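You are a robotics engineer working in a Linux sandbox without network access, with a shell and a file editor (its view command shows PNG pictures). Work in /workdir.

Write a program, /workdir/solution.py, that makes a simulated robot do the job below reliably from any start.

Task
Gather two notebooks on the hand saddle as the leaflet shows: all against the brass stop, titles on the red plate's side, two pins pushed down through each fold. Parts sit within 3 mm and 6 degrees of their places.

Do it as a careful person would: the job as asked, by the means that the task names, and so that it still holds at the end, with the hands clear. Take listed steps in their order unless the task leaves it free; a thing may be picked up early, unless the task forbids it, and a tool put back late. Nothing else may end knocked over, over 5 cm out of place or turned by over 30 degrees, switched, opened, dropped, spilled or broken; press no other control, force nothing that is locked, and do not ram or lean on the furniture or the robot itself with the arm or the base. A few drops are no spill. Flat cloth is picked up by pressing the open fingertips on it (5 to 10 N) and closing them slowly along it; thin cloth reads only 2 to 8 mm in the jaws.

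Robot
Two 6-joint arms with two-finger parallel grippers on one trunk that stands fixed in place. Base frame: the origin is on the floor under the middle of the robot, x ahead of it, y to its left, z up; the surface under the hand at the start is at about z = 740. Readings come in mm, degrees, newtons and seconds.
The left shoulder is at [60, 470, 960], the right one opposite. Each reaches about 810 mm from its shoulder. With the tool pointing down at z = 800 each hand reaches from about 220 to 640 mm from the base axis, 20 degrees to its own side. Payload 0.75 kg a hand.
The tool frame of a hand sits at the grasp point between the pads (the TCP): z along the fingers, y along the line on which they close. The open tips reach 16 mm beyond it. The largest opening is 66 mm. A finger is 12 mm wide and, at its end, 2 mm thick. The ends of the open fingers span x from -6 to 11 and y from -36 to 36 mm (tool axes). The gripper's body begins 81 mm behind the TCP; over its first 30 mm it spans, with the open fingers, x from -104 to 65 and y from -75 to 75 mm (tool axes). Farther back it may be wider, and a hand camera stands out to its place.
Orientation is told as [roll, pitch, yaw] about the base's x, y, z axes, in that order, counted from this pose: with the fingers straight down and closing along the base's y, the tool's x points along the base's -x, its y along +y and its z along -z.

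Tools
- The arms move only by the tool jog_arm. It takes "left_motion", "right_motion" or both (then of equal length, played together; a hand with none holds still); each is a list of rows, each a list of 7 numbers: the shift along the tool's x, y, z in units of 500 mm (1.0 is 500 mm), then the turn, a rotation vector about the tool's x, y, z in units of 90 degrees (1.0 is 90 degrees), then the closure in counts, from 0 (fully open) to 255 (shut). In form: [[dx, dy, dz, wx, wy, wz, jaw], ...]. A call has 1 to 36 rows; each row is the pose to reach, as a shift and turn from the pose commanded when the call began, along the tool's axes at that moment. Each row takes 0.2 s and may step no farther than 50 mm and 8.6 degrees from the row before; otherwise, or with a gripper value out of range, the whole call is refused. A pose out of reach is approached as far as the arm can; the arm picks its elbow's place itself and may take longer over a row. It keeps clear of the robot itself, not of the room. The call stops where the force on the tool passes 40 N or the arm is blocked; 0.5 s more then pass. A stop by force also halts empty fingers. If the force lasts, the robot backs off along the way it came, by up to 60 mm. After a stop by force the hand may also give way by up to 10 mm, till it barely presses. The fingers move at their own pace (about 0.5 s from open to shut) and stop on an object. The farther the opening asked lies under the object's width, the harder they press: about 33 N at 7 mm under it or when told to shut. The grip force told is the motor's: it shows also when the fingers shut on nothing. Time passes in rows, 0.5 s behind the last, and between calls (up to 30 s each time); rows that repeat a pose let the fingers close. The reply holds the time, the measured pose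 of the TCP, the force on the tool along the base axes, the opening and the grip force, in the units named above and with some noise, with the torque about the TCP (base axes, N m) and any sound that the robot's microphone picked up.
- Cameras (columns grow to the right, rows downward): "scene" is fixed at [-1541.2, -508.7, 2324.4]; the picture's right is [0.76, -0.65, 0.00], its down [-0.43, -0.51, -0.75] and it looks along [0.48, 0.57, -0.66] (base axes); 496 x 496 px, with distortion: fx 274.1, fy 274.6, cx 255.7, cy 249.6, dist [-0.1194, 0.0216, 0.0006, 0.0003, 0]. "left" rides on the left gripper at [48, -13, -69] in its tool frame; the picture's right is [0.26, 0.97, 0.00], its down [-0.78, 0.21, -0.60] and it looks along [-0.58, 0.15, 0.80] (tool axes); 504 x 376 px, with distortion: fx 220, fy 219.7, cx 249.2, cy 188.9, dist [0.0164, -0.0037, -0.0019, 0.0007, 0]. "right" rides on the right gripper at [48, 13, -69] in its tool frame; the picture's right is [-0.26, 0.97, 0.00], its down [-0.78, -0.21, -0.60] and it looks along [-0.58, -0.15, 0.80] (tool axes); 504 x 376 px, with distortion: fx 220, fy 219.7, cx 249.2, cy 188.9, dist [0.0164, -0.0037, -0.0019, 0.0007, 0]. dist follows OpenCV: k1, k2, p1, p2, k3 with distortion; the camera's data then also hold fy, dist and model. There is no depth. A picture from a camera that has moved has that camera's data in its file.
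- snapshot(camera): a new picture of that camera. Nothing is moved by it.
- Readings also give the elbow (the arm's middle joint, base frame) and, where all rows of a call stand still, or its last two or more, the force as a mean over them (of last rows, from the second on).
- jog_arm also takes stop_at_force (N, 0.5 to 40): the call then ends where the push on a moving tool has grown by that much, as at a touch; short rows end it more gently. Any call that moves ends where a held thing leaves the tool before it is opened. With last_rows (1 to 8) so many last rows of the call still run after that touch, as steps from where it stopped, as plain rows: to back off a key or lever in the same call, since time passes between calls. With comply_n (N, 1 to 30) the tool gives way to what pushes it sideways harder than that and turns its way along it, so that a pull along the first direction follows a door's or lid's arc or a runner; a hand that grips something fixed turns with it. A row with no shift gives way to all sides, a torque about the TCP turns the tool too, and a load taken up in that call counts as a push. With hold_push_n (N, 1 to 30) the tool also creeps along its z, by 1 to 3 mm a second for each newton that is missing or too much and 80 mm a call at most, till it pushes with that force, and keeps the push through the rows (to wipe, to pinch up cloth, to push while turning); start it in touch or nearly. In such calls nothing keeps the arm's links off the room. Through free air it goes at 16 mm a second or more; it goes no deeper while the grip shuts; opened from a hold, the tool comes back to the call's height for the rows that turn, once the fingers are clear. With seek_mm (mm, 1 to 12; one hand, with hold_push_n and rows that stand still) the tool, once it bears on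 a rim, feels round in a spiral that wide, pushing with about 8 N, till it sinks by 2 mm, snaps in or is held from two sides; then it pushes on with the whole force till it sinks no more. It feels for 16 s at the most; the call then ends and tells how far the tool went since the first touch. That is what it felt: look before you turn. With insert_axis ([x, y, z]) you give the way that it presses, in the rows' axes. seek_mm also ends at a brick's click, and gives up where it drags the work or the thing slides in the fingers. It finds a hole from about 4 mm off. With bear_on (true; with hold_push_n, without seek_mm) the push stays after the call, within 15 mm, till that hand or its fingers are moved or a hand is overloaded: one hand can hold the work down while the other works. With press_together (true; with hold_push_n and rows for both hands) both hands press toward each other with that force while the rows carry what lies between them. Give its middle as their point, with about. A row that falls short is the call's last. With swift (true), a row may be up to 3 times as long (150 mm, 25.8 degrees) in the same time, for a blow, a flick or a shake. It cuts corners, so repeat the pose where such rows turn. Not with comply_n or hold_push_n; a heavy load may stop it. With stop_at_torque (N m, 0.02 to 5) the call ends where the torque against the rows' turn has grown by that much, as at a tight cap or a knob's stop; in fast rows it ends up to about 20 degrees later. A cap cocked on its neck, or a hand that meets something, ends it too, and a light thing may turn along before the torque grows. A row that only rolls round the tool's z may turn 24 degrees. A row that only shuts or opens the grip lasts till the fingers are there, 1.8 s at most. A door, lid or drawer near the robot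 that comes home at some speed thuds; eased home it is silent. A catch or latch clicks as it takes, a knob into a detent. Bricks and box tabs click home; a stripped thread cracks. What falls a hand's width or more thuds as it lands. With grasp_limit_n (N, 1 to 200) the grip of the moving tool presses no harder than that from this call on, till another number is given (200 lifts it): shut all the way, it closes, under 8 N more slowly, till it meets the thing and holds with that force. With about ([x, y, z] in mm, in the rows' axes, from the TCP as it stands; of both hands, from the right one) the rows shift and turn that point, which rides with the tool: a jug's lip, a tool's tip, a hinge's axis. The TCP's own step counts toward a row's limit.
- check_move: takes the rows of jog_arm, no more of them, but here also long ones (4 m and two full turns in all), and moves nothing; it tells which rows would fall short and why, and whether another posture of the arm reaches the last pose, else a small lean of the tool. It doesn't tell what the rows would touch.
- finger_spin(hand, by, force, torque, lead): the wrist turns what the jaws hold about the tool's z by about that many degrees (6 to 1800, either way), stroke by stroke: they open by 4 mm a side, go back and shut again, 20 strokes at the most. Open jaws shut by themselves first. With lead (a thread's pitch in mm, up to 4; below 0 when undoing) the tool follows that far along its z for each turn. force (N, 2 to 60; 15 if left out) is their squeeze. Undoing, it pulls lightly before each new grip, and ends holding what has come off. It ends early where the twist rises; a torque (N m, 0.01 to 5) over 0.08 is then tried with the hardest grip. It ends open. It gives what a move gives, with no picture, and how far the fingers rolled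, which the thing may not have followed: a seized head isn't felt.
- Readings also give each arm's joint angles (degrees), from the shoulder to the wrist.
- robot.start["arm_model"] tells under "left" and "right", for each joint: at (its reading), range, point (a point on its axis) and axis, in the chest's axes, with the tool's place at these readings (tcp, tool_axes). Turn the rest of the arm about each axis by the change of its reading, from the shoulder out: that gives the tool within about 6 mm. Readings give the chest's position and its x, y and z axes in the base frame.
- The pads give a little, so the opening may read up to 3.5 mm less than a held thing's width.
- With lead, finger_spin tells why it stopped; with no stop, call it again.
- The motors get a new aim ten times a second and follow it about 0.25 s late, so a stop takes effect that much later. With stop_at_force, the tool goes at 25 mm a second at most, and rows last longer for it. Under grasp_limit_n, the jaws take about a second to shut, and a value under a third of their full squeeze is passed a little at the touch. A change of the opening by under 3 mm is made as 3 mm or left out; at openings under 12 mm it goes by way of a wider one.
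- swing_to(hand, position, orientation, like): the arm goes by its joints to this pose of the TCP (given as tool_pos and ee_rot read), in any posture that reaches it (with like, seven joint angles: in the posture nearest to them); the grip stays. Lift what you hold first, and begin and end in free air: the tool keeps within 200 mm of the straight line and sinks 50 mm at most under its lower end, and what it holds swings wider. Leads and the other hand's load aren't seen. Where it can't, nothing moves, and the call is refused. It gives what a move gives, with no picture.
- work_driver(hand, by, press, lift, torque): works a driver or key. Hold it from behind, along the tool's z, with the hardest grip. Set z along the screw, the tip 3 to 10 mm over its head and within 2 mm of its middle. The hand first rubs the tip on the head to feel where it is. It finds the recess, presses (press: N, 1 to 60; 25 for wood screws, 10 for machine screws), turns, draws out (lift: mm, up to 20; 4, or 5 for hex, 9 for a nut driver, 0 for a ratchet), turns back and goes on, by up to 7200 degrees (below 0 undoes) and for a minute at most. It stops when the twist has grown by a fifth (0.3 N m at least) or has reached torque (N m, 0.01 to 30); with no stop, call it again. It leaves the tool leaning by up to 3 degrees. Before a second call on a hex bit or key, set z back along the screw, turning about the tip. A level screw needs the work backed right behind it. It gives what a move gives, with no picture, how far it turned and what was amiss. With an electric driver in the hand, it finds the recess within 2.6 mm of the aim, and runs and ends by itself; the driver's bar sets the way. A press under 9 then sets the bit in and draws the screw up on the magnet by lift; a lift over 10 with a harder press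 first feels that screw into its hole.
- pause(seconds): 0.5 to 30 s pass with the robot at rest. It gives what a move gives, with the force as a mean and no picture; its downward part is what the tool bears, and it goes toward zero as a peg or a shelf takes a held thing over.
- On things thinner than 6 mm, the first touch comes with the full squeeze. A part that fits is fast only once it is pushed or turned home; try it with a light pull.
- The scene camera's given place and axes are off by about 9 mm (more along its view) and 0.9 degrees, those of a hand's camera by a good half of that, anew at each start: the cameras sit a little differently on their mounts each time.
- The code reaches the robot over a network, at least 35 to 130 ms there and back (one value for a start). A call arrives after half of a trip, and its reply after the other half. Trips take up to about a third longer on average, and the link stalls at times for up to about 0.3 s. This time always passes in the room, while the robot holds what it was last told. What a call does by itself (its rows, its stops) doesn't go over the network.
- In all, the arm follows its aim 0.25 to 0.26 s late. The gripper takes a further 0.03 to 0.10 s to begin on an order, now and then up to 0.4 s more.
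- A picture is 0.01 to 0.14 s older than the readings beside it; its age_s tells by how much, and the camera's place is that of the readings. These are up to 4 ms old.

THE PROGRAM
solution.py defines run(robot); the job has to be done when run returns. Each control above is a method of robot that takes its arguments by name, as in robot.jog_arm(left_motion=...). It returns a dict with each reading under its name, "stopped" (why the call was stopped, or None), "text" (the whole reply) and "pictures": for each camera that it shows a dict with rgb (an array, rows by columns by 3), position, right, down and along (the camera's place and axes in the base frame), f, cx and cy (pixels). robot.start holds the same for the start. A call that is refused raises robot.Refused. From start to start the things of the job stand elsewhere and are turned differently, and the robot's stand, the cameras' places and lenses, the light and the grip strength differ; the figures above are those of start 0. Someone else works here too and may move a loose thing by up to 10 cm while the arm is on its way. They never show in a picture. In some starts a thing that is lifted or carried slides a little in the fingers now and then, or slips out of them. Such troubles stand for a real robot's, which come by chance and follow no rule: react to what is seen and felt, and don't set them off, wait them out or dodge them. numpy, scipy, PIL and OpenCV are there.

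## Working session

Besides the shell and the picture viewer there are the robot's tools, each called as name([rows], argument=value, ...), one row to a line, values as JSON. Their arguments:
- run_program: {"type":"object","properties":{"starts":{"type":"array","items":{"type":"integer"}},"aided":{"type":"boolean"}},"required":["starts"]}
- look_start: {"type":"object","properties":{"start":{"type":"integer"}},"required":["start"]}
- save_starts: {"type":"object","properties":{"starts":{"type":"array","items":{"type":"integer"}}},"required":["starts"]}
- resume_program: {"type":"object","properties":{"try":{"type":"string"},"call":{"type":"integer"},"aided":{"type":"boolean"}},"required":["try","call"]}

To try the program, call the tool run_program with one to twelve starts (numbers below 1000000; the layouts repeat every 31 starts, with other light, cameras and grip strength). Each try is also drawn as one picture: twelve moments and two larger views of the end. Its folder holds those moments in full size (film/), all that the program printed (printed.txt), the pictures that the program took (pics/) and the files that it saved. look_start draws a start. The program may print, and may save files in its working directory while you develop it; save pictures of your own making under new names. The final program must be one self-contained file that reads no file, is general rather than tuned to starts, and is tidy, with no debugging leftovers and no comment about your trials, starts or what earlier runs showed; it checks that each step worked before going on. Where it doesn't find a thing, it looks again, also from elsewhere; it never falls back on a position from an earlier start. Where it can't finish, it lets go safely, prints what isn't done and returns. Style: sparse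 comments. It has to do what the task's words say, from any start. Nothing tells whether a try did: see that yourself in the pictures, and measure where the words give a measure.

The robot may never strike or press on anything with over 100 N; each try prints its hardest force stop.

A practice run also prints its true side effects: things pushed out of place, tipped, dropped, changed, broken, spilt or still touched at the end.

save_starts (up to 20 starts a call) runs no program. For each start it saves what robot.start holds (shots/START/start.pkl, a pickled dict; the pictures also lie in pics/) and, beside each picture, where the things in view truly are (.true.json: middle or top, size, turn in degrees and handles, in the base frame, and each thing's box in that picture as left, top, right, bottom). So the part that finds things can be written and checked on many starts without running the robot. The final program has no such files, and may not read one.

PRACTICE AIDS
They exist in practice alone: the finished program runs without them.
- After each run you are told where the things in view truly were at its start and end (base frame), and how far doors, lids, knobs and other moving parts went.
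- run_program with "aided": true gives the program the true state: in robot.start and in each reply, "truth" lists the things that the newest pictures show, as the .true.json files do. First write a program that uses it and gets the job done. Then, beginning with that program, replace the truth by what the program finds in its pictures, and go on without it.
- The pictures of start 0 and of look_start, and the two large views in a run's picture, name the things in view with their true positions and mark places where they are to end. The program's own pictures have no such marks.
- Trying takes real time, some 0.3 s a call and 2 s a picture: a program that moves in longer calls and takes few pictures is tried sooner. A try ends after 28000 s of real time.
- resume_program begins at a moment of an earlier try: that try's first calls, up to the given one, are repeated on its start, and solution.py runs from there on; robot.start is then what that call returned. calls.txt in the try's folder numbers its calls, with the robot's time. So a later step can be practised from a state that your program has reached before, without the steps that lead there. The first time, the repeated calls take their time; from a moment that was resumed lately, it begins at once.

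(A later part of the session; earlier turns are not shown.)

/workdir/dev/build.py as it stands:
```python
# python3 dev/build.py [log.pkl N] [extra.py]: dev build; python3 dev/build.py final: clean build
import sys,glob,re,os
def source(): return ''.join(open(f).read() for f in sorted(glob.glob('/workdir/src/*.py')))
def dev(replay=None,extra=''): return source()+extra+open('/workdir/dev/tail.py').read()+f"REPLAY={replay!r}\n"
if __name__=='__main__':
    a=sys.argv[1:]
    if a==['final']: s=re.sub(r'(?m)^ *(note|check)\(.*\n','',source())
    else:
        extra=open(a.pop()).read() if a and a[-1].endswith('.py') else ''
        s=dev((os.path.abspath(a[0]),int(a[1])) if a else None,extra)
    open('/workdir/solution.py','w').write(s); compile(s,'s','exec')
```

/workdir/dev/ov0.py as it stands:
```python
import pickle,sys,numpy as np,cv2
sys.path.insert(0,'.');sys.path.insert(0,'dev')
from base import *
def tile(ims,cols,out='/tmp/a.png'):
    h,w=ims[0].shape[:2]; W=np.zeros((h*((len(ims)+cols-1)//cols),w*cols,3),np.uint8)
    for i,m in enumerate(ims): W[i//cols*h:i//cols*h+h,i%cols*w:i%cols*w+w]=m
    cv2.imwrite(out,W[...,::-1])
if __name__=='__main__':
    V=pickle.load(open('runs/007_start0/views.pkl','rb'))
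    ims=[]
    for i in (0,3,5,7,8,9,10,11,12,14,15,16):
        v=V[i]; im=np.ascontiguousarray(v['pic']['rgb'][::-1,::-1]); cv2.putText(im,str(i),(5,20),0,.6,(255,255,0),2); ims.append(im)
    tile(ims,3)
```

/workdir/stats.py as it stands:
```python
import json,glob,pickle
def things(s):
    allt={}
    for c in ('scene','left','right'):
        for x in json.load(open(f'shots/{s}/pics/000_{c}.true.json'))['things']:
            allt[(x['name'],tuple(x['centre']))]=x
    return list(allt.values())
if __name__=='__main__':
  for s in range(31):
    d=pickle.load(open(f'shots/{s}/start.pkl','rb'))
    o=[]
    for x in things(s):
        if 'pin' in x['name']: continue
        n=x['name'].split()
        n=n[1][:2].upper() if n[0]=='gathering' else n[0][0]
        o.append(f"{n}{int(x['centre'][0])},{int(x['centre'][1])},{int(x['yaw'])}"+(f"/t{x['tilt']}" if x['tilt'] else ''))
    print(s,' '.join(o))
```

```bash
cd /workdir; python3 stats.py | head -40; cat dev/t2.py dev/t1.py dev/base.py
```

```text
0 SA511,14,-89 w342,332,-89 w601,-355,-39 y341,-108,42 y594,333,75 b447,303,-89 b350,-308,-89 t344,162,-89 p455,-277,-89 BO451,13,-89
1 SA541,4,105 w312,288,-80 w603,-272,71/t11 y286,-140,-92/t11 y613,280,70/t11 b441,286,-90 b323,-347,-54 t344,112,9 p441,-312,88 BO440,-4,-90
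2 SA522,53,-85 w330,357,-85 w591,-233,-85 y370,-111,-85 y526,378,88 b437,336,-85 b409,-350,95 t351,164,-179 p496,-216,-99 BO462,47,-85
3 SA505,-41,-92 w343,345,-83 w609,-333,114/t11 y357,-183,-20 y615,313,-77/t11 b470,301,59 b331,-356,-92 t371,89,69 p437,-329,-92 BO445,-40,-92
4 SA497,-80,-85 w342,315,-90 w615,-347,178/t9 y325,-162,-135 y595,343,49 b448,335,113 b340,-325,-90 t370,141,-90 p461,-340,-74 BO446,-5,-90
5 SA578,67,118 w374,365,-88 w623,-238,-92 y383,-79,85 y646,410,-82/t11 b504,438,101 b361,-316,-70 t333,169,-97/t11 p513,-349,-60 BO488,48,-88
6 SA599,48,-102 w416,346,-91 w633,-271,-124 y402,-69,169 y628,352,-86 b520,315,-91 b427,-329,-96 t405,125,-14 p515,-265,-91 BO518,25,-91
7 SA509,23,-92 w353,393,99 w616,-261,-20/t8 y339,-120,-92 y610,363,-24 b461,315,-92 b321,-361,-93 t367,168,-12 p436,-304,91 BO450,25,-92
8 SA560,42,-90 w395,362,-90 w649,-304,155 y395,-108,-90 y641,305,90/t11 b500,332,-90 b370,-325,114 t395,192,-90 p493,-214,73 BO500,42,-90
9 SA538,-16,-70 w346,304,-91 w589,-259,178 y336,-166,-91 y574,338,-142 b450,272,-91 b329,-365,-114 t302,134,102 p457,-331,-88 BO444,-18,-91
10 SA549,0,-91 w376,323,-108 w634,-295,-85/t11 y370,-143,23 y641,350,-137 b500,311,-75 b371,-352,-96 t400,135,43 p482,-288,-91 BO489,2,-91
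11 SA559,39,72 w346,364,-91 w565,-273,78 y340,-106,-91 y565,309,126 b450,333,-91 b322,-315,-119 t334,205,102 p456,-251,86 BO447,43,-91
12 SA511,60,-89 w328,403,135 w576,-210,18 y351,-68,-153 y579,435,178 b556,322,-17 b336,-331,-79 t331,249,-155 p455,-231,-89 BO451,59,-89
13 SA490,19,100 w291,376,-94/t11 w581,-369,-178 y336,-141,-90 y566,256,174 b514,385,-10 b418,-373,-2 t312,208,91 p483,-240,89 BO442,9,-90
14 SA646,137,-96 w456,427,-91 w674,-274,-49 y451,-43,-91 y679,430,-95 b561,396,-91 b431,-268,121 t450,235,-71 p555,-184,-91 BO558,106,-91
15 SA543,41,-109 w321,342,-90 w590,-347,-165 y354,-108,119 y583,382,-162 b427,313,-90 b321,-387,-93 t335,143,141 p430,-267,-90 BO428,23,-90
16 SA500,7,-92 w344,331,-92 w602,-234,86/t11 y331,-139,-92 y616,267,-80/t11 b488,347,-123 b311,-399,57 t325,148,-16 p453,-333,65 BO440,8,-92
17 SA596,67,-87 w314,261,-81/t11 w602,-293,-102 y367,-144,-176 y595,411,7 b456,351,99 b359,-317,112 t460,186,-98 p489,-261,-87 BO475,29,-87
18 SA568,19,118 w386,357,-91 w634,-251,79/t11 y378,-113,-91 y625,304,58 b490,325,-91 b375,-283,-91 t369,191,-100 p476,-367,87 BO486,35,-91
19 SA487,82,94 w325,402,-65 w617,-273,54/t9 y328,-75,-100 y553,333,-91 b448,334,-91 b315,-247,64 t358,170,-104 p470,-328,75 BO444,44,-91
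20 SA501,8,-92 w350,335,-92 w571,-374,-16 y330,-135,-92 y569,375,-68 b453,300,-92 b303,-370,105 t320,153,-80 p429,-279,-92 BO441,11,-92
21 SA527,-24,-93 w358,305,51 w605,-253,173 y354,-166,-93 y581,311,-85 b481,268,-93 b363,-329,78 t369,134,-93 p533,-393,-123 BO467,-21,-93
22 SA511,68,-89 w334,435,-92 w589,-226,-48 y332,-82,68 y590,366,-157 b434,446,83 b361,-275,76 t349,207,107 p456,-223,-89 BO451,67,-89
23 SA567,68,-86 w338,384,89/t11 w609,-179,-86 y413,-93,-86 y633,312,-155 b516,439,-23 b425,-263,-86 t376,196,141 p528,-225,-86 BO507,64,-86
24 SA545,62,66 w317,384,80 w608,-295,-131 y357,-124,-103 y586,354,-103 b444,332,-88 b370,-257,-173 t320,186,117 p477,-380,-80 BO462,23,-87
25 SA509,48,-88 w333,362,-88 w604,-313,43 y329,-123,-84 y607,418,117/t11 b481,438,-83 b356,-278,-88 t339,192,-88 p460,-244,-88 BO449,46,-88
26 SA547,-29,80 w382,378,125 w616,-322,-168 y352,-119,111 y628,288,1 b548,400,160 b381,-312,-91 t388,158,-91 p487,-284,-91 BO491,6,-91
27 SA518,49,-94 w365,331,-100 w545,-243,-94 y333,-83,-160 y606,327,110 b477,342,-94 b333,-260,-94 t380,180,179 p440,-236,-94 BO458,53,-94
28 SA501,-20,-90 w335,347,78 w566,-312,159 y352,-119,172 y620,286,-51/t8 b441,270,-90 b336,-340,-90 t333,99,-127 p441,-310,-90 BO441,-20,-90
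29 SA519,15,-88 w342,328,-88 w589,-315,106 y367,-134,-167 y620,365,-14/t8 b433,346,98 b371,-362,-105 t338,137,-1 p471,-277,-88 BO460,13,-88
30 SA522,12,-91 w352,419,82 w593,-316,-54 y340,-120,-105 y590,245,-179 b468,303,-91 b327,-319,-99 t331,158,64 p447,-255,95 BO462,14,-91
# planner on true layouts
import sys,time; sys.path[:0]=['.','dev']
import build; exec(build.dev())
from stats import things as truth
for s in map(int,sys.argv[1:]) if sys.argv[1:] else range(31):
    t0=time.time(); sc=Scene(); th=truth(s); o=[]
    for kind in ('board','saddle','section','cover','pin'):
        for x in th:
            if x['name'].endswith(kind): sc.add(kind,x['name'].split()[0],standing(*x['centre'][:2],x['yaw'],812 if kind=='pin' else 752),np.ones(6))
    job=Job.__new__(Job); job.scene=sc; job.saddle=sc.things[1]
    for layer,(kind,*colours) in enumerate(LAYERS):
        lh=1 if sc.frame(job.saddle)[1,0]>0 else -1
        for half in (lh,-lh)[::1 if layer%2 else -1]:
            fold=max([t for t in sc.things if t.colour==colours[half>0] and t.parent is None],key=lambda t:sc.frame(t)[1,3]*half*lh)
            goals=job.goals(fold,half,layer); txt=fold.colour[0]
            for _ in range(3):
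                plan=plan_carry(sc,fold,sc.frame(fold),goals,bound=30); relay=plan_relay(sc,fold,goals) if plan[0]>4 else plan
                direct=plan[1] and plan[0]<=relay[0]+2; c,h,g,goal=plan if direct else relay
                if not h: txt+='FAIL'; break
                d=[int(x) for x in __import__('re').findall(r'-?\d+',describe(g))]
                txt+=f"{h[0].upper()}{c:.0f}"+(f"({d[0]},{d[1]},{d[2]})" if c>2.5 and direct else '')
                if direct: break
                fold.local=goal; txt+='>'
            sc.put(fold,job.seat(half,layer),np.ones(6),job.saddle); o.append(txt)
    print(s,' '.join(o),f"{time.time()-t0:.0f}s")
import sys,glob,pickle,time
sys.path.insert(0,'.');sys.path.insert(0,'dev')
exec(open('src/a_geom.py').read()+open('src/b_vision.py').read())
from stats import things as truth
from ov0 import tile
np.set_printoptions(suppress=True,precision=1,linewidth=180,floatmode='fixed',sign=' ')
def draw(sc,v,s=1,things=None):
    sc.aim(v); o,P,D,_=sc.outline(v,things or sc.things); im=v.image*(0.6+0.4*v.clear[...,None]); im=cv2.resize(im.astype(np.uint8),None,fx=s,fy=s,interpolation=cv2.INTER_CUBIC)
    for a in v.project(P): cv2.circle(im,tuple(((a+.5)*s*16-8).astype(int)),10,(255,0,255),-1,cv2.LINE_AA,4)
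    return np.ascontiguousarray(im[::-1,::-1])
def load(f):
    s=int(f.split('start')[1].split('/')[0]); st=pickle.load(open(f'shots/{s}/start.pkl','rb'))
    given={h:inv(read_pose(st,h))@camera_pose(st['pictures'][h]) for h in HANDS}; views=[]
    for v in pickle.load(open(f,'rb')):
        h=v['h']
        if v['rep'][h+'_opening']<65 or v['cmd'][1,3]in(400,-400): continue
        rd={k:joints(k,read_pose(v['rep'],k)) for k in HANDS}; rd[h]=joints(h,camera_pose(v['pic'])@inv(given[h]))
        views.append(View(h,v['pic'],rd,{k:66. for k in HANDS}))
    return s,given,views
if __name__=='__main__':
  ims=[]
  for f in sorted(glob.glob('runs/009*/views.pkl')):
    t0=time.time(); s,given,views=load(f); sc=Scene(); q=[]
    for h in HANDS: sc.mounts[h],k=fit_mount([v for v in views if v.hand==h],given[h]); q.append(k)
    for v in views: v.mask_fingers(sc.mounts[v.hand])
    m,top=find_board(sc,views); b=sc.add('board','board',m,[.03,.03,3,10,10,.1])
    cov=sc.cov.copy()
    sup=[]
    for v in views: sc.observe(v); sup.append(b.support)
    for v in views: sc.aim(v)
    t1=time.time(); c=b.local[:2,3]; out=[]
    for kind,col,n in (('saddle','steel',1),('section','white',2),('section','yellow',2),('section','blue',2),('cover','teal',1),('cover','purple',1),('pin','red',4)):
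        for top2,m in search(views,kind,col,c,(260,520),n,z=812 if kind=='pin' else BOARD_Z):
            t=sc.add(kind,col,m,{'saddle':[.05,.05,2,4,4,.1],'pin':[2,2,0,3,3,1]}.get(kind,[3,2,2,3,3,2])); out.append((t,top2))
    t2=time.time(); sc.cov[:len(cov),:len(cov)]=cov
    for v in views: sc.observe(v)
    print(s,'fing',np.round(q,2),'board',round(top,2),(m[:2,3]-[x for x in truth(s) if 'board' in x['name']][0]['centre'][:2]),sc.errors['left'][:6],np.array(sup)*10,'t',round(t1-t0),round(t2-t1),round(time.time()-t2))
    th=truth(s); o=[]
    for t,top2 in out+[(b,0)]:
        ctr=apply(t.local,(0,0,{'saddle':72,'pin':-30,'board':5}.get(t.kind,43)))
        tt=min([x for x in th if x['name'].endswith(t.kind) and (t.kind in('saddle','board') or t.colour in x['name'])],key=lambda x:np.linalg.norm(x['centre']-ctr))
        o.append(f"{t.colour[0]}{top2:.1f}({','.join(str(int(round(e))) for e in ctr-tt['centre'])};{(heading(t.local)-tt['yaw']+90)%180-90:.0f};{np.degrees(np.arccos(t.local[2,2]))-tt['tilt']:.0f})" if t.kind!='pin' else f"r{top2:.1f}({np.linalg.norm(ctr-tt['centre']):.0f})")
    print('  ',' '.join(o))
    ims+=[draw(sc,views[i]) for i in(2,7)] if len(ims)<6 else []
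  tile(ims,3)
import numpy as np, cv2, pickle
from scipy.spatial.transform import Rotation as Rot
R0=np.diag([-1.,1,-1])
def T(R=np.eye(3),p=(0,0,0)):
    M=np.eye(4); M[:3,:3]=R; M[:3,3]=p; return M
def rpy(r,p,y): return Rot.from_euler('xyz',[r,p,y],degrees=True).as_matrix()@R0
def read(rep,h): return T(rpy(*rep[h+'_ee_rot']),rep[h+'_tool_pos'])
class Bot:
    def __init__(s,robot):
        s.r=robot; s.last=robot.start; s.jaw={'left':0,'right':0}; s.log=[]
        s.cmd={h:read(s.last,h) for h in s.jaw}
    def rows(s,h,goal,jaw,mm=30,deg=7,hold=0):
        D=np.linalg.inv(s.cmd[h])@goal
        w=Rot.from_matrix(D[:3,:3]).as_rotvec(degrees=True)
        n=max(1,int(np.ceil(max(np.linalg.norm(D[:3,3])/mm,np.linalg.norm(w)/deg))))
        r=[list(D[:3,3]*k/n/500)+list(w*k/n/90)+[jaw] for k in range(1,n+1)]
        return r+[r[-1]]*hold
    def go(s,h,goal,jaw=None,mm=30,deg=7,hold=0,show=None,**kw):
        if jaw is not None: s.jaw[h]=jaw
        rows=s.rows(h,goal,s.jaw[h],mm,deg,hold)
        s.last=s.r.jog_arm(**{h+'_motion':[[float(v) for v in r] for r in rows]},**kw)
        s.cmd[h]=goal.copy()
        if show: print(s.last['text'])
        m=read(s.last,h)
        if show is not None: print(h,'goal',goal[:3,3].round(1),'err',(m[:3,3]-goal[:3,3]).round(1),Rot.from_matrix(m[:3,:3]@goal[:3,:3].T).as_rotvec(degrees=True).round(1),'F',s.last[h+'_wrist_force'],'open',s.last[h+'_opening'],s.last[h+'_finger_force'],s.last['stopped'],list(s.last.get('pictures',{})))
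        s.log.append(('go',h,goal,s.last))
        return s.last
    def snap(s,h):
        rep=s.r.snapshot(camera=h); s.log.append(('snap',h,None,rep)); return rep
    def save(s): pickle.dump([('start',None,None,dict(s.r.start))]+[(a,b,c,dict(d)) for a,b,c,d in s.log],open('log.pkl','wb'))
def rx(a): c,s=np.cos(a),np.sin(a); return np.array([[1,0,0],[0,c,-s],[0,s,c]])
def ry(a): c,s=np.cos(a),np.sin(a); return np.array([[c,0,s],[0,1,0],[-s,0,c]])
def rz(a): c,s=np.cos(a),np.sin(a); return np.array([[c,-s,0],[s,c,0],[0,0,1]])
SG={'left':-1,'right':1}
def fk(h,q):
    g=SG[h]; a=np.radians(q)
    R=rz(g*a[0])@ry(a[1]); p=np.array([60,-470*g,960.])+R@[59.55,0,300]
    R=R@ry(a[2]); p=p+R@[0,0,300]
    R=R@rz(g*a[3])@ry(a[4])@rz(g*a[5])
    return T(R,p+R@[0,0,199.75])
def ik(h,M):
    g=SG[h]; w=M[:3,3]-M[:3,2]*199.75-[60,-470*g,960]
    a0=np.arctan2(w[1],w[0]); r=np.hypot(w[0],w[1]); d=np.linalg.norm(w); L=np.hypot(59.55,300); o=np.arctan2(59.55,300)
    e=np.arccos(np.clip((d*d-L*L-9e4)/(2*L*300),-1,1))
    a1=np.arctan2(r,w[2])-np.arctan2(300*np.sin(e),L+300*np.cos(e))-o; a2=e+o
    W=(rz(a0)@ry(a1+a2)).T@M[:3,:3]
    return np.degrees([g*a0,a1,a2,g*np.arctan2(W[1,2],W[0,2]),np.arccos(W[2,2]),g*np.arctan2(W[2,1],-W[2,0])])
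def torpy(R): return [float(v) for v in Rot.from_matrix(R@R0).as_euler('xyz',degrees=True)]
```

View /workdir/start0/pics/000_left.png

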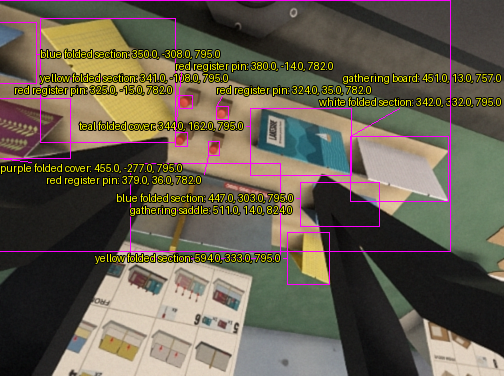

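```bash
cd /workdir; python3 dev/build.py runs/011_start0/log.pkl 202 dev/p1.py; tail -30 runs/014_start0/printed.txt | cut -c1-220; ls runs/014_start0 runs/014_start0/film; cat shots/0/pics/*scene*.true.json | head -c 2500
```

```text
   4   5   5   5   3   3   3   3   3   3   3   2   2   2   2
joint 3
   1  10  10  10  10  10  10  10  10  10  10  10  10
   2   3   3   3   3   7   7   7   7   6   6   6   6
   3  -1  -2  -4  -2  -2   1   2  -0   1   3   4  -0
   4   1   1   1   0  -2  -2  -2  -2  -2  -2  -2  -1
stretch 600
joint 4
   1   5   5   6  14  13  14  13  13
   2   6   6   6 -11   3 -10   6  11
   4   1   1  -0  11   2  11  -0  -4
joint 1
   1  11   6   9   7   9  14  17  21  25  29  29  22  17  14  10   6   3   1   4
   2  -2  12  -1   8  -1  -7  11  -3  -2 -12  -6   4  13   2   0   7   7  11   6
   4   5  -4   4  -1   5   8  -3   5   6  12   8   1  -5   3   4  -0  -1  -3  -0
joint 2
   1   9   9   9   9  10   9   9  12  14  13  14  14  14  15
   2  -2   7   6  -1  -3   6   8  -6 -10  -2  -3  -9  -7  -7
   4   6  -1  -1   5   5  -1  -1   7  10   4   6  10   9  10
joint 0
   0  -1  -2  -1  -1  -1  -2  -1  -0   1   2   2   2   3   3
   1  15  15  14  14  14  14  13  13  13  13  13  13  12  12
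   2  -8  -9  -1   5   4   4  12  12   3   3   3   7   7   8
   4  10  10   5  -0   1   1  -3  -3   3   3   3  -0  -1  -1
joint 3
   1  12  12  12  12  12  12  11  11  11  11  11  11
   2   8   8   8   8   9   9   9   9  10  10  10  10
   3  -3  -1  -3  -4  -3  -1   0   2   3   1   2   4
   4  -1  -2  -2  -2  -2  -2  -2  -3  -3  -3  -3  -3
[136] cpu 0
runs/014_start0:
calls.txt
film
film.png
log.pkl
pics
printed.txt
solution.py

runs/014_start0/film:
00_0s.png
01_11s.png
02_26s.png
03_37s.png
04_47s.png
05_62s.png
06_73s.png
07_88s.png
08_99s.png
09_111s.png
10_132s.png
11_141s.png
{"time_s": 0.0, "things": [{"name": "gathering saddle", "centre": [511.0, 14.0, 824.0], "size": [330.0, 110.0, 144.0], "yaw": -89.0, "tilt": 0, "foot_top_z": [752.0, 896.0], "box": [376, 235, 416, 267]}, {"name": "white folded section", "centre": [342.0, 332.0, 795.0], "size": [140.0, 65.0, 86.0], "yaw": -89.0, "tilt": 0, "foot_top_z": [752.0, 838.0], "box": [347, 233, 364, 250]}, {"name": "white folded section", "centre": [601.0, -355.0, 795.0], "size": [140.0, 65.0, 86.0], "yaw": -39.0, "tilt": 0, "foot_top_z": [752.0, 838.0], "box": [430, 265, 450, 276]}, {"name": "yellow folded section", "centre": [341.0, -108.0, 795.0], "size": [140.0, 65.0, 86.0], "yaw": 42.0, "tilt": 0, "foot_top_z": [752.0, 838.0], "box": [393, 258, 404, 276]}, {"name": "yellow folded section", "centre": [594.0, 333.0, 795.0], "size": [140.0, 65.0, 86.0], "yaw": 75.0, "tilt": 0, "foot_top_z": [752.0, 838.0], "box": [362, 222, 378, 235]}, {"name": "blue folded section", "centre": [447.0, 303.0, 795.0], "size": [140.0, 65.0, 86.0], "yaw": -89.0, "tilt": 0, "foot_top_z": [752.0, 838.0], "box": [357, 230, 368, 243]}, {"name": "blue folded section", "centre": [350.0, -308.0, 795.0], "size": [140.0, 65.0, 86.0], "yaw": -89.0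, "tilt": 0, "foot_top_z": [752.0, 838.0], "box": [411, 272, 434, 292]}, {"name": "teal folded cover", "centre": [344.0, 162.0, 795.0], "size": [140.0, 64.0, 86.0], "yaw": -89.0, "tilt": 0, "foot_top_z": [752.0, 838.0], "box": [370, 246, 381, 259]}, {"name": "purple folded cover", "centre": [455.0, -277.0, 795.0], "size": [140.0, 64.0, 86.0], "yaw": -89.0, "tilt": 0, "foot_top_z": [752.0, 838.0], "box": [414, 264, 435, 281]}, {"name": "red register pin", "centre": [324.0, 35.0, 782.0], "size": [13.0, 13.0, 60.0], "yaw": -89.0, "tilt": 3, "foot_top_z": [751.0, 812.0]}, {"name": "red register pin", "centre": [325.0, -15.0, 782.0], "size": [13.0, 13.0, 60.0], "yaw": -89.0, "tilt": 3, "foot_top_z": [751.0, 813.0]}, {"name": "red register pin", "centre": [379.0, 36.0, 782.0], "size": [13.0, 13.0, 60.0], "yaw": -89.0, "tilt": 3, "foot_top_z": [751.0, 813.0]}, {"name": "red register pin", "centre": [380.0, -14.0, 782.0], "size": [13.0, 13.0, 60.0], "yaw": -89.0, "tilt": 3, "foot_top_z": [751.0, 812.0]}, {"name": "gathering board", "centre": [451.0, 13.0, 757.0], "size": [840.0, 320.0, 34.0], "yaw": -89.0, "tilt": 0, "foot_top_z": [740.0, 774.0], "box": [343, 227, 444, 298]}]}
```

resume_program(try="011_start0", call=202, aided=true)

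```text
start 0: the program ran to its end; ended at 417 s after 58 calls; force stops 0; side effects: none; picture: runs/015_start0/film.png
truly, at the start (base frame, mm): gathering saddle middle [511.0, 14.0, 824.0], turned -89.0 degrees; white folded section middle [342.0, 332.0, 795.0], turned -89.0 degrees; white folded section middle [601.0, -355.0, 795.0], turned -39.0 degrees; yellow folded section middle [341.0, -108.0, 795.0], turned 42.0 degrees; yellow folded section middle [594.0, 333.0, 795.0], turned 75.0 degrees; blue folded section middle [447.0, 303.0, 795.0], turned -89.0 degrees; blue folded section middle [350.0, -308.0, 795.0], turned -89.0 degrees; teal folded cover middle [344.0, 162.0, 795.0], turned -89.0 degrees; purple folded cover middle [455.0, -277.0, 795.0], turned -89.0 degrees; red register pin middle [324.0, 35.0, 782.0], turned -89.0 degrees; red register pin middle [325.0, -15.0, 782.0], turned -89.0 degrees; red register pin middle [379.0, 36.0, 782.0], turned -89.0 degrees; red register pin middle [380.0, -14.0, 782.0], turned -89.0 degrees; gathering board middle [451.0, 13.0, 757.0], turned -89.0 degrees
truly, at the end (base frame, mm): gathering saddle middle [511.0, 14.0, 824.0], turned -89.0 degrees; white folded section middle [510.0, 88.0, 836.0], turned 91.0 degrees; white folded section middle [512.0, -60.0, 836.0], turned 91.0 degrees; yellow folded section middle [512.0, -60.0, 840.0], turned -89.0 degrees; yellow folded section middle [510.0, 88.0, 840.0], turned -89.0 degrees; blue folded section middle [510.0, 88.0, 844.0], turned 91.0 degrees; blue folded section middle [512.0, -60.0, 844.0], turned -89.0 degrees; teal folded cover middle [510.0, 88.0, 848.0], turned -89.0 degrees; purple folded cover middle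 [512.0, -61.0, 848.0], turned -89.0 degrees; red register pin middle [511.0, 53.0, 879.0], turned -68.0 degrees; gathering board middle [451.0, 13.0, 757.0], turned -89.0 degrees; gathering leaflet middle [819.0, -4.0, 873.0], turned -98.0 degrees
true[-41.0  -1.3 198.0] y22 t2 F[-9.0  9.7 -3.8] o11.5
[220] 9    tip [-3.2 -2.6 28.2] inhand [19.6  0.6 59.0] [-21.5  -1.5 -52.8]
[223] near red sup0.92/13 S0.93/68 est[-37.9  -0.1 177.4] rpy[ -0.8  -0.8 -70.4] true[-38.0   0.7 177.0] y21 t2 F[10.4 -9.8  1.3] o11.5
[223] 9    tip [1.3 0.4 8.4] inhand [19.2  0.8 58.7] [-20.6  -1.5 -53.1]
[227] trim [ 0.5  0.3 -0.2]
[229] near red sup1.00/13 S0.90/68 est[-38.3  -0.8 172.6] rpy[ -1.4  -0.9 -70.5] true[-38.0  -0.3 172.0] y21 t2 F[ 5.5 -5.7 -1.7] o11.5
[229] 9    tip [ 1.2 -0.1  3.6] inhand [18.9  0.8 58.8] [-20.2  -1.5 -53.3]
[233] trim [ 0.6 -0.5 -0.0]
[235] near red sup1.00/13 S0.91/68 est[-39.5  -0.5 172.5] rpy[ -1.9  -0.3 -70.2] true[-39.0  -0.3 172.0] y21 t3 F[ 4.0 -3.3 -1.0] o11.5
[235] 9    tip [ 0.4 -0.0  3.5] inhand [18.7  0.6 58.9] [-20.1  -1.2 -53.3]
[239] trim [ 0.4 -0.3 -0.4]
[241] near red sup1.00/13 S0.90/68 est[-39.4  -1.1 172.8] rpy[ -1.7  -0.5 -70.4] true[-39.0  -0.3 172.0] y21 t2 F[ 2.9 -1.9 -1.0] o11.5
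[241] 9    tip [ 0.4 -0.5  3.8] inhand [18.9  0.6 58.8] [-20.2  -1.1 -53.3]
[245] trim [-0.0 -0.2 -1.0]
[247] in-6 red sup1.00/12 S0.88/68 est[-39.9  -0.8 162.6] rpy[ -0.0  -0.4 -70.1] true[-39.0  -0.3 162.0] y21 t1 F[-8.8  8.6 -1.7] o11.5
[247] 8    tip [-1.0 -0.6 -6.4] inhand [18.4  0.9 58.9] [-19.7  -1.4 -53.5]
[249] in-14 red sup1.00/7 S0.90/68 est[-39.7  -0.2 150.6] rpy[ -0.2  -0.4 -70.6] true[-39.0  -0.3 150.0] y21 t1 F[-8.3  7.6 -0.8] o11.5
[249] 5    tip [ -0.7   0.0 -18.4] inhand [17.8  1.3 59.1] [-19.1  -1.7 -53.7]
[251] in-24 red sup1.00/7 S0.88/67 est[-39.6   1.4 144.7] rpy[  0.1  -0.1 -70.0] true[-39.0   1.7 144.0] y22 t2 F[-8.3  9.5 -0.2] o11.5
[251] 4    tip [ -0.7   1.5 -24.3] inhand [17.9  1.3 59.1] [-19.1  -1.8 -53.7]
[253] in-34 red sup0.00/0 S0.90/67 est[-39.8   1.2 136.6] rpy[  0.0  -0.2 -70.1] true[-39.0   0.7 136.0] y22 t2 F[ 1.0 -0.2  4.2] o11.5
[253] 4    tip [ -0.8   1.3 -32.4] inhand [17.9  1.3 59.1] [-19.1  -1.8 -53.7]
[255] in-42 red sup0.00/0 S0.88/68 est[-39.3   0.7 127.1] rpy[ -0.1  -0.1 -70.3] true[-39.0   0.7 127.0] y21 t2 F[-5.9  6.6  3.7] o11.5
[255] 4    tip [ -0.3   0.7 -41.9] inhand [17.9  1.3 59.1] [-19.1  -1.8 -53.7]
[257] in-52 red sup0.00/0 S0.88/68 est[-38.9   1.5 126.9] rpy[ -0.5  -0.4 -70.3] true[-39.0   0.7 127.0] y21 t2 F[-1.5  2.6 15.6] o11.5
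[257] 4    tip [  0.2   1.7 -42.0] inhand [17.9  1.3 59.1] [-19.1  -1.8 -53.7]
[260] done red sup0.36/11 S0.91/68 est[-38.2  -1.1 106.8] rpy[ -0.2  -0.1 -70.4] true[-39.0   0.7 127.0] y21 t2
[260] cpu 21
```

```bash
cd /workdir; ls runs/015_start0/pics | tail -8; head -20 runs/015_start0/printed.txt | cut -c1-200; python3 - <<'E'
import cv2,glob,numpy as np
fs=sorted(glob.glob('runs/015_start0/pics/*.png'))
ims=[cv2.imread(f) for f in (fs[-1],fs[-2],fs[-8],fs[-9])]
cv2.imwrite('/tmp/a.png',np.vstack([np.hstack(ims[:2]),np.hstack(ims[2:])]))
E
```

```text
291_right.json
291_right.png
293_right.json
293_right.png
295_right.json
295_right.png
299_right.json
299_right.png
[203] pin plan left 0.0 [318.8  27.7 812.0] along-10 across17 off319 cam-1 along-13 across-16 off-0 cam-1
[205] pick red sup0.95/21 S0.89/119 est[ -23.3 -186.0   29.3] rpy[ 1.1 -2.9 89.5] true[ -24.3 -186.6   30.0] y0 t3
[207] pick red sup0.96/26 S0.84/103 est[ -23.1 -185.6   29.3] rpy[ 1.0 -3.5 89.4] true[ -24.3 -186.6   30.0] y0 t3
[209] pick red sup0.94/32 S0.79/84 est[ -23.1 -185.5   29.3] rpy[ 0.8 -3.6 89.4] true[ -24.3 -186.6   30.0] y0 t3
[214] grip 11.7 [ 1.0 -2.1  1.8] 33.3
[216] held red sup0.84/19 S0.84/105 est[ -24.0 -186.6   69.6] rpy[ 0.3 -1.8 89.2] true[ -25.3 -186.6   70.0] y1 t1 F[ 0.3 -1.1 -4.6] o11.5
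[218] over red sup0.78/18 S0.83/70 est[-39.6   0.4 197.0] rpy[  0.5  -0.3 -69.9] true[-41.0  -1.3 198.0] y22 t2 F[-9.0  9.7 -3.8] o11.5
[218] 11    tip [-0.9  0.5 28.0] inhand [16.3  1.2 60.6] [-18.2  -2.0 -54.0]
[220] spect red sup0.90/10 S0.90/68 est[-41.0  -1.1 197.1] rpy[  3.2   1.9 -69.8] true[-41.0  -1.3 198.0] y22 t2 F[-9.0  9.7 -3.8] o11.5
[220] 9    tip [-3.2 -2.6 28.2] inhand [19.6  0.6 59.0] [-21.5  -1.5 -52.8]
[223] near red sup0.92/13 S0.93/68 est[-37.9  -0.1 177.4] rpy[ -0.8  -0.8 -70.4] true[-38.0   0.7 177.0] y21 t2 F[10.4 -9.8  1.3] o11.5
[223] 9    tip [1.3 0.4 8.4] inhand [19.2  0.8 58.7] [-20.6  -1.5 -53.1]
[227] trim [ 0.5  0.3 -0.2]
[229] near red sup1.00/13 S0.90/68 est[-38.3  -0.8 172.6] rpy[ -1.4  -0.9 -70.5] true[-38.0  -0.3 172.0] y21 t2 F[ 5.5 -5.7 -1.7] o11.5
[229] 9    tip [ 1.2 -0.1  3.6] inhand [18.9  0.8 58.8] [-20.2  -1.5 -53.3]
[233] trim [ 0.6 -0.5 -0.0]
[235] near red sup1.00/13 S0.91/68 est[-39.5  -0.5 172.5] rpy[ -1.9  -0.3 -70.2] true[-39.0  -0.3 172.0] y21 t3 F[ 4.0 -3.3 -1.0] o11.5
[235] 9    tip [ 0.4 -0.0  3.5] inhand [18.7  0.6 58.9] [-20.1  -1.2 -53.3]
[239] trim [ 0.4 -0.3 -0.4]
[241] near red sup1.00/13 S0.90/68 est[-39.4  -1.1 172.8] rpy[ -1.7  -0.5 -70.4] true[-39.0  -0.3 172.0] y21 t2 F[ 2.9 -1.9 -1.0] o11.5
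```

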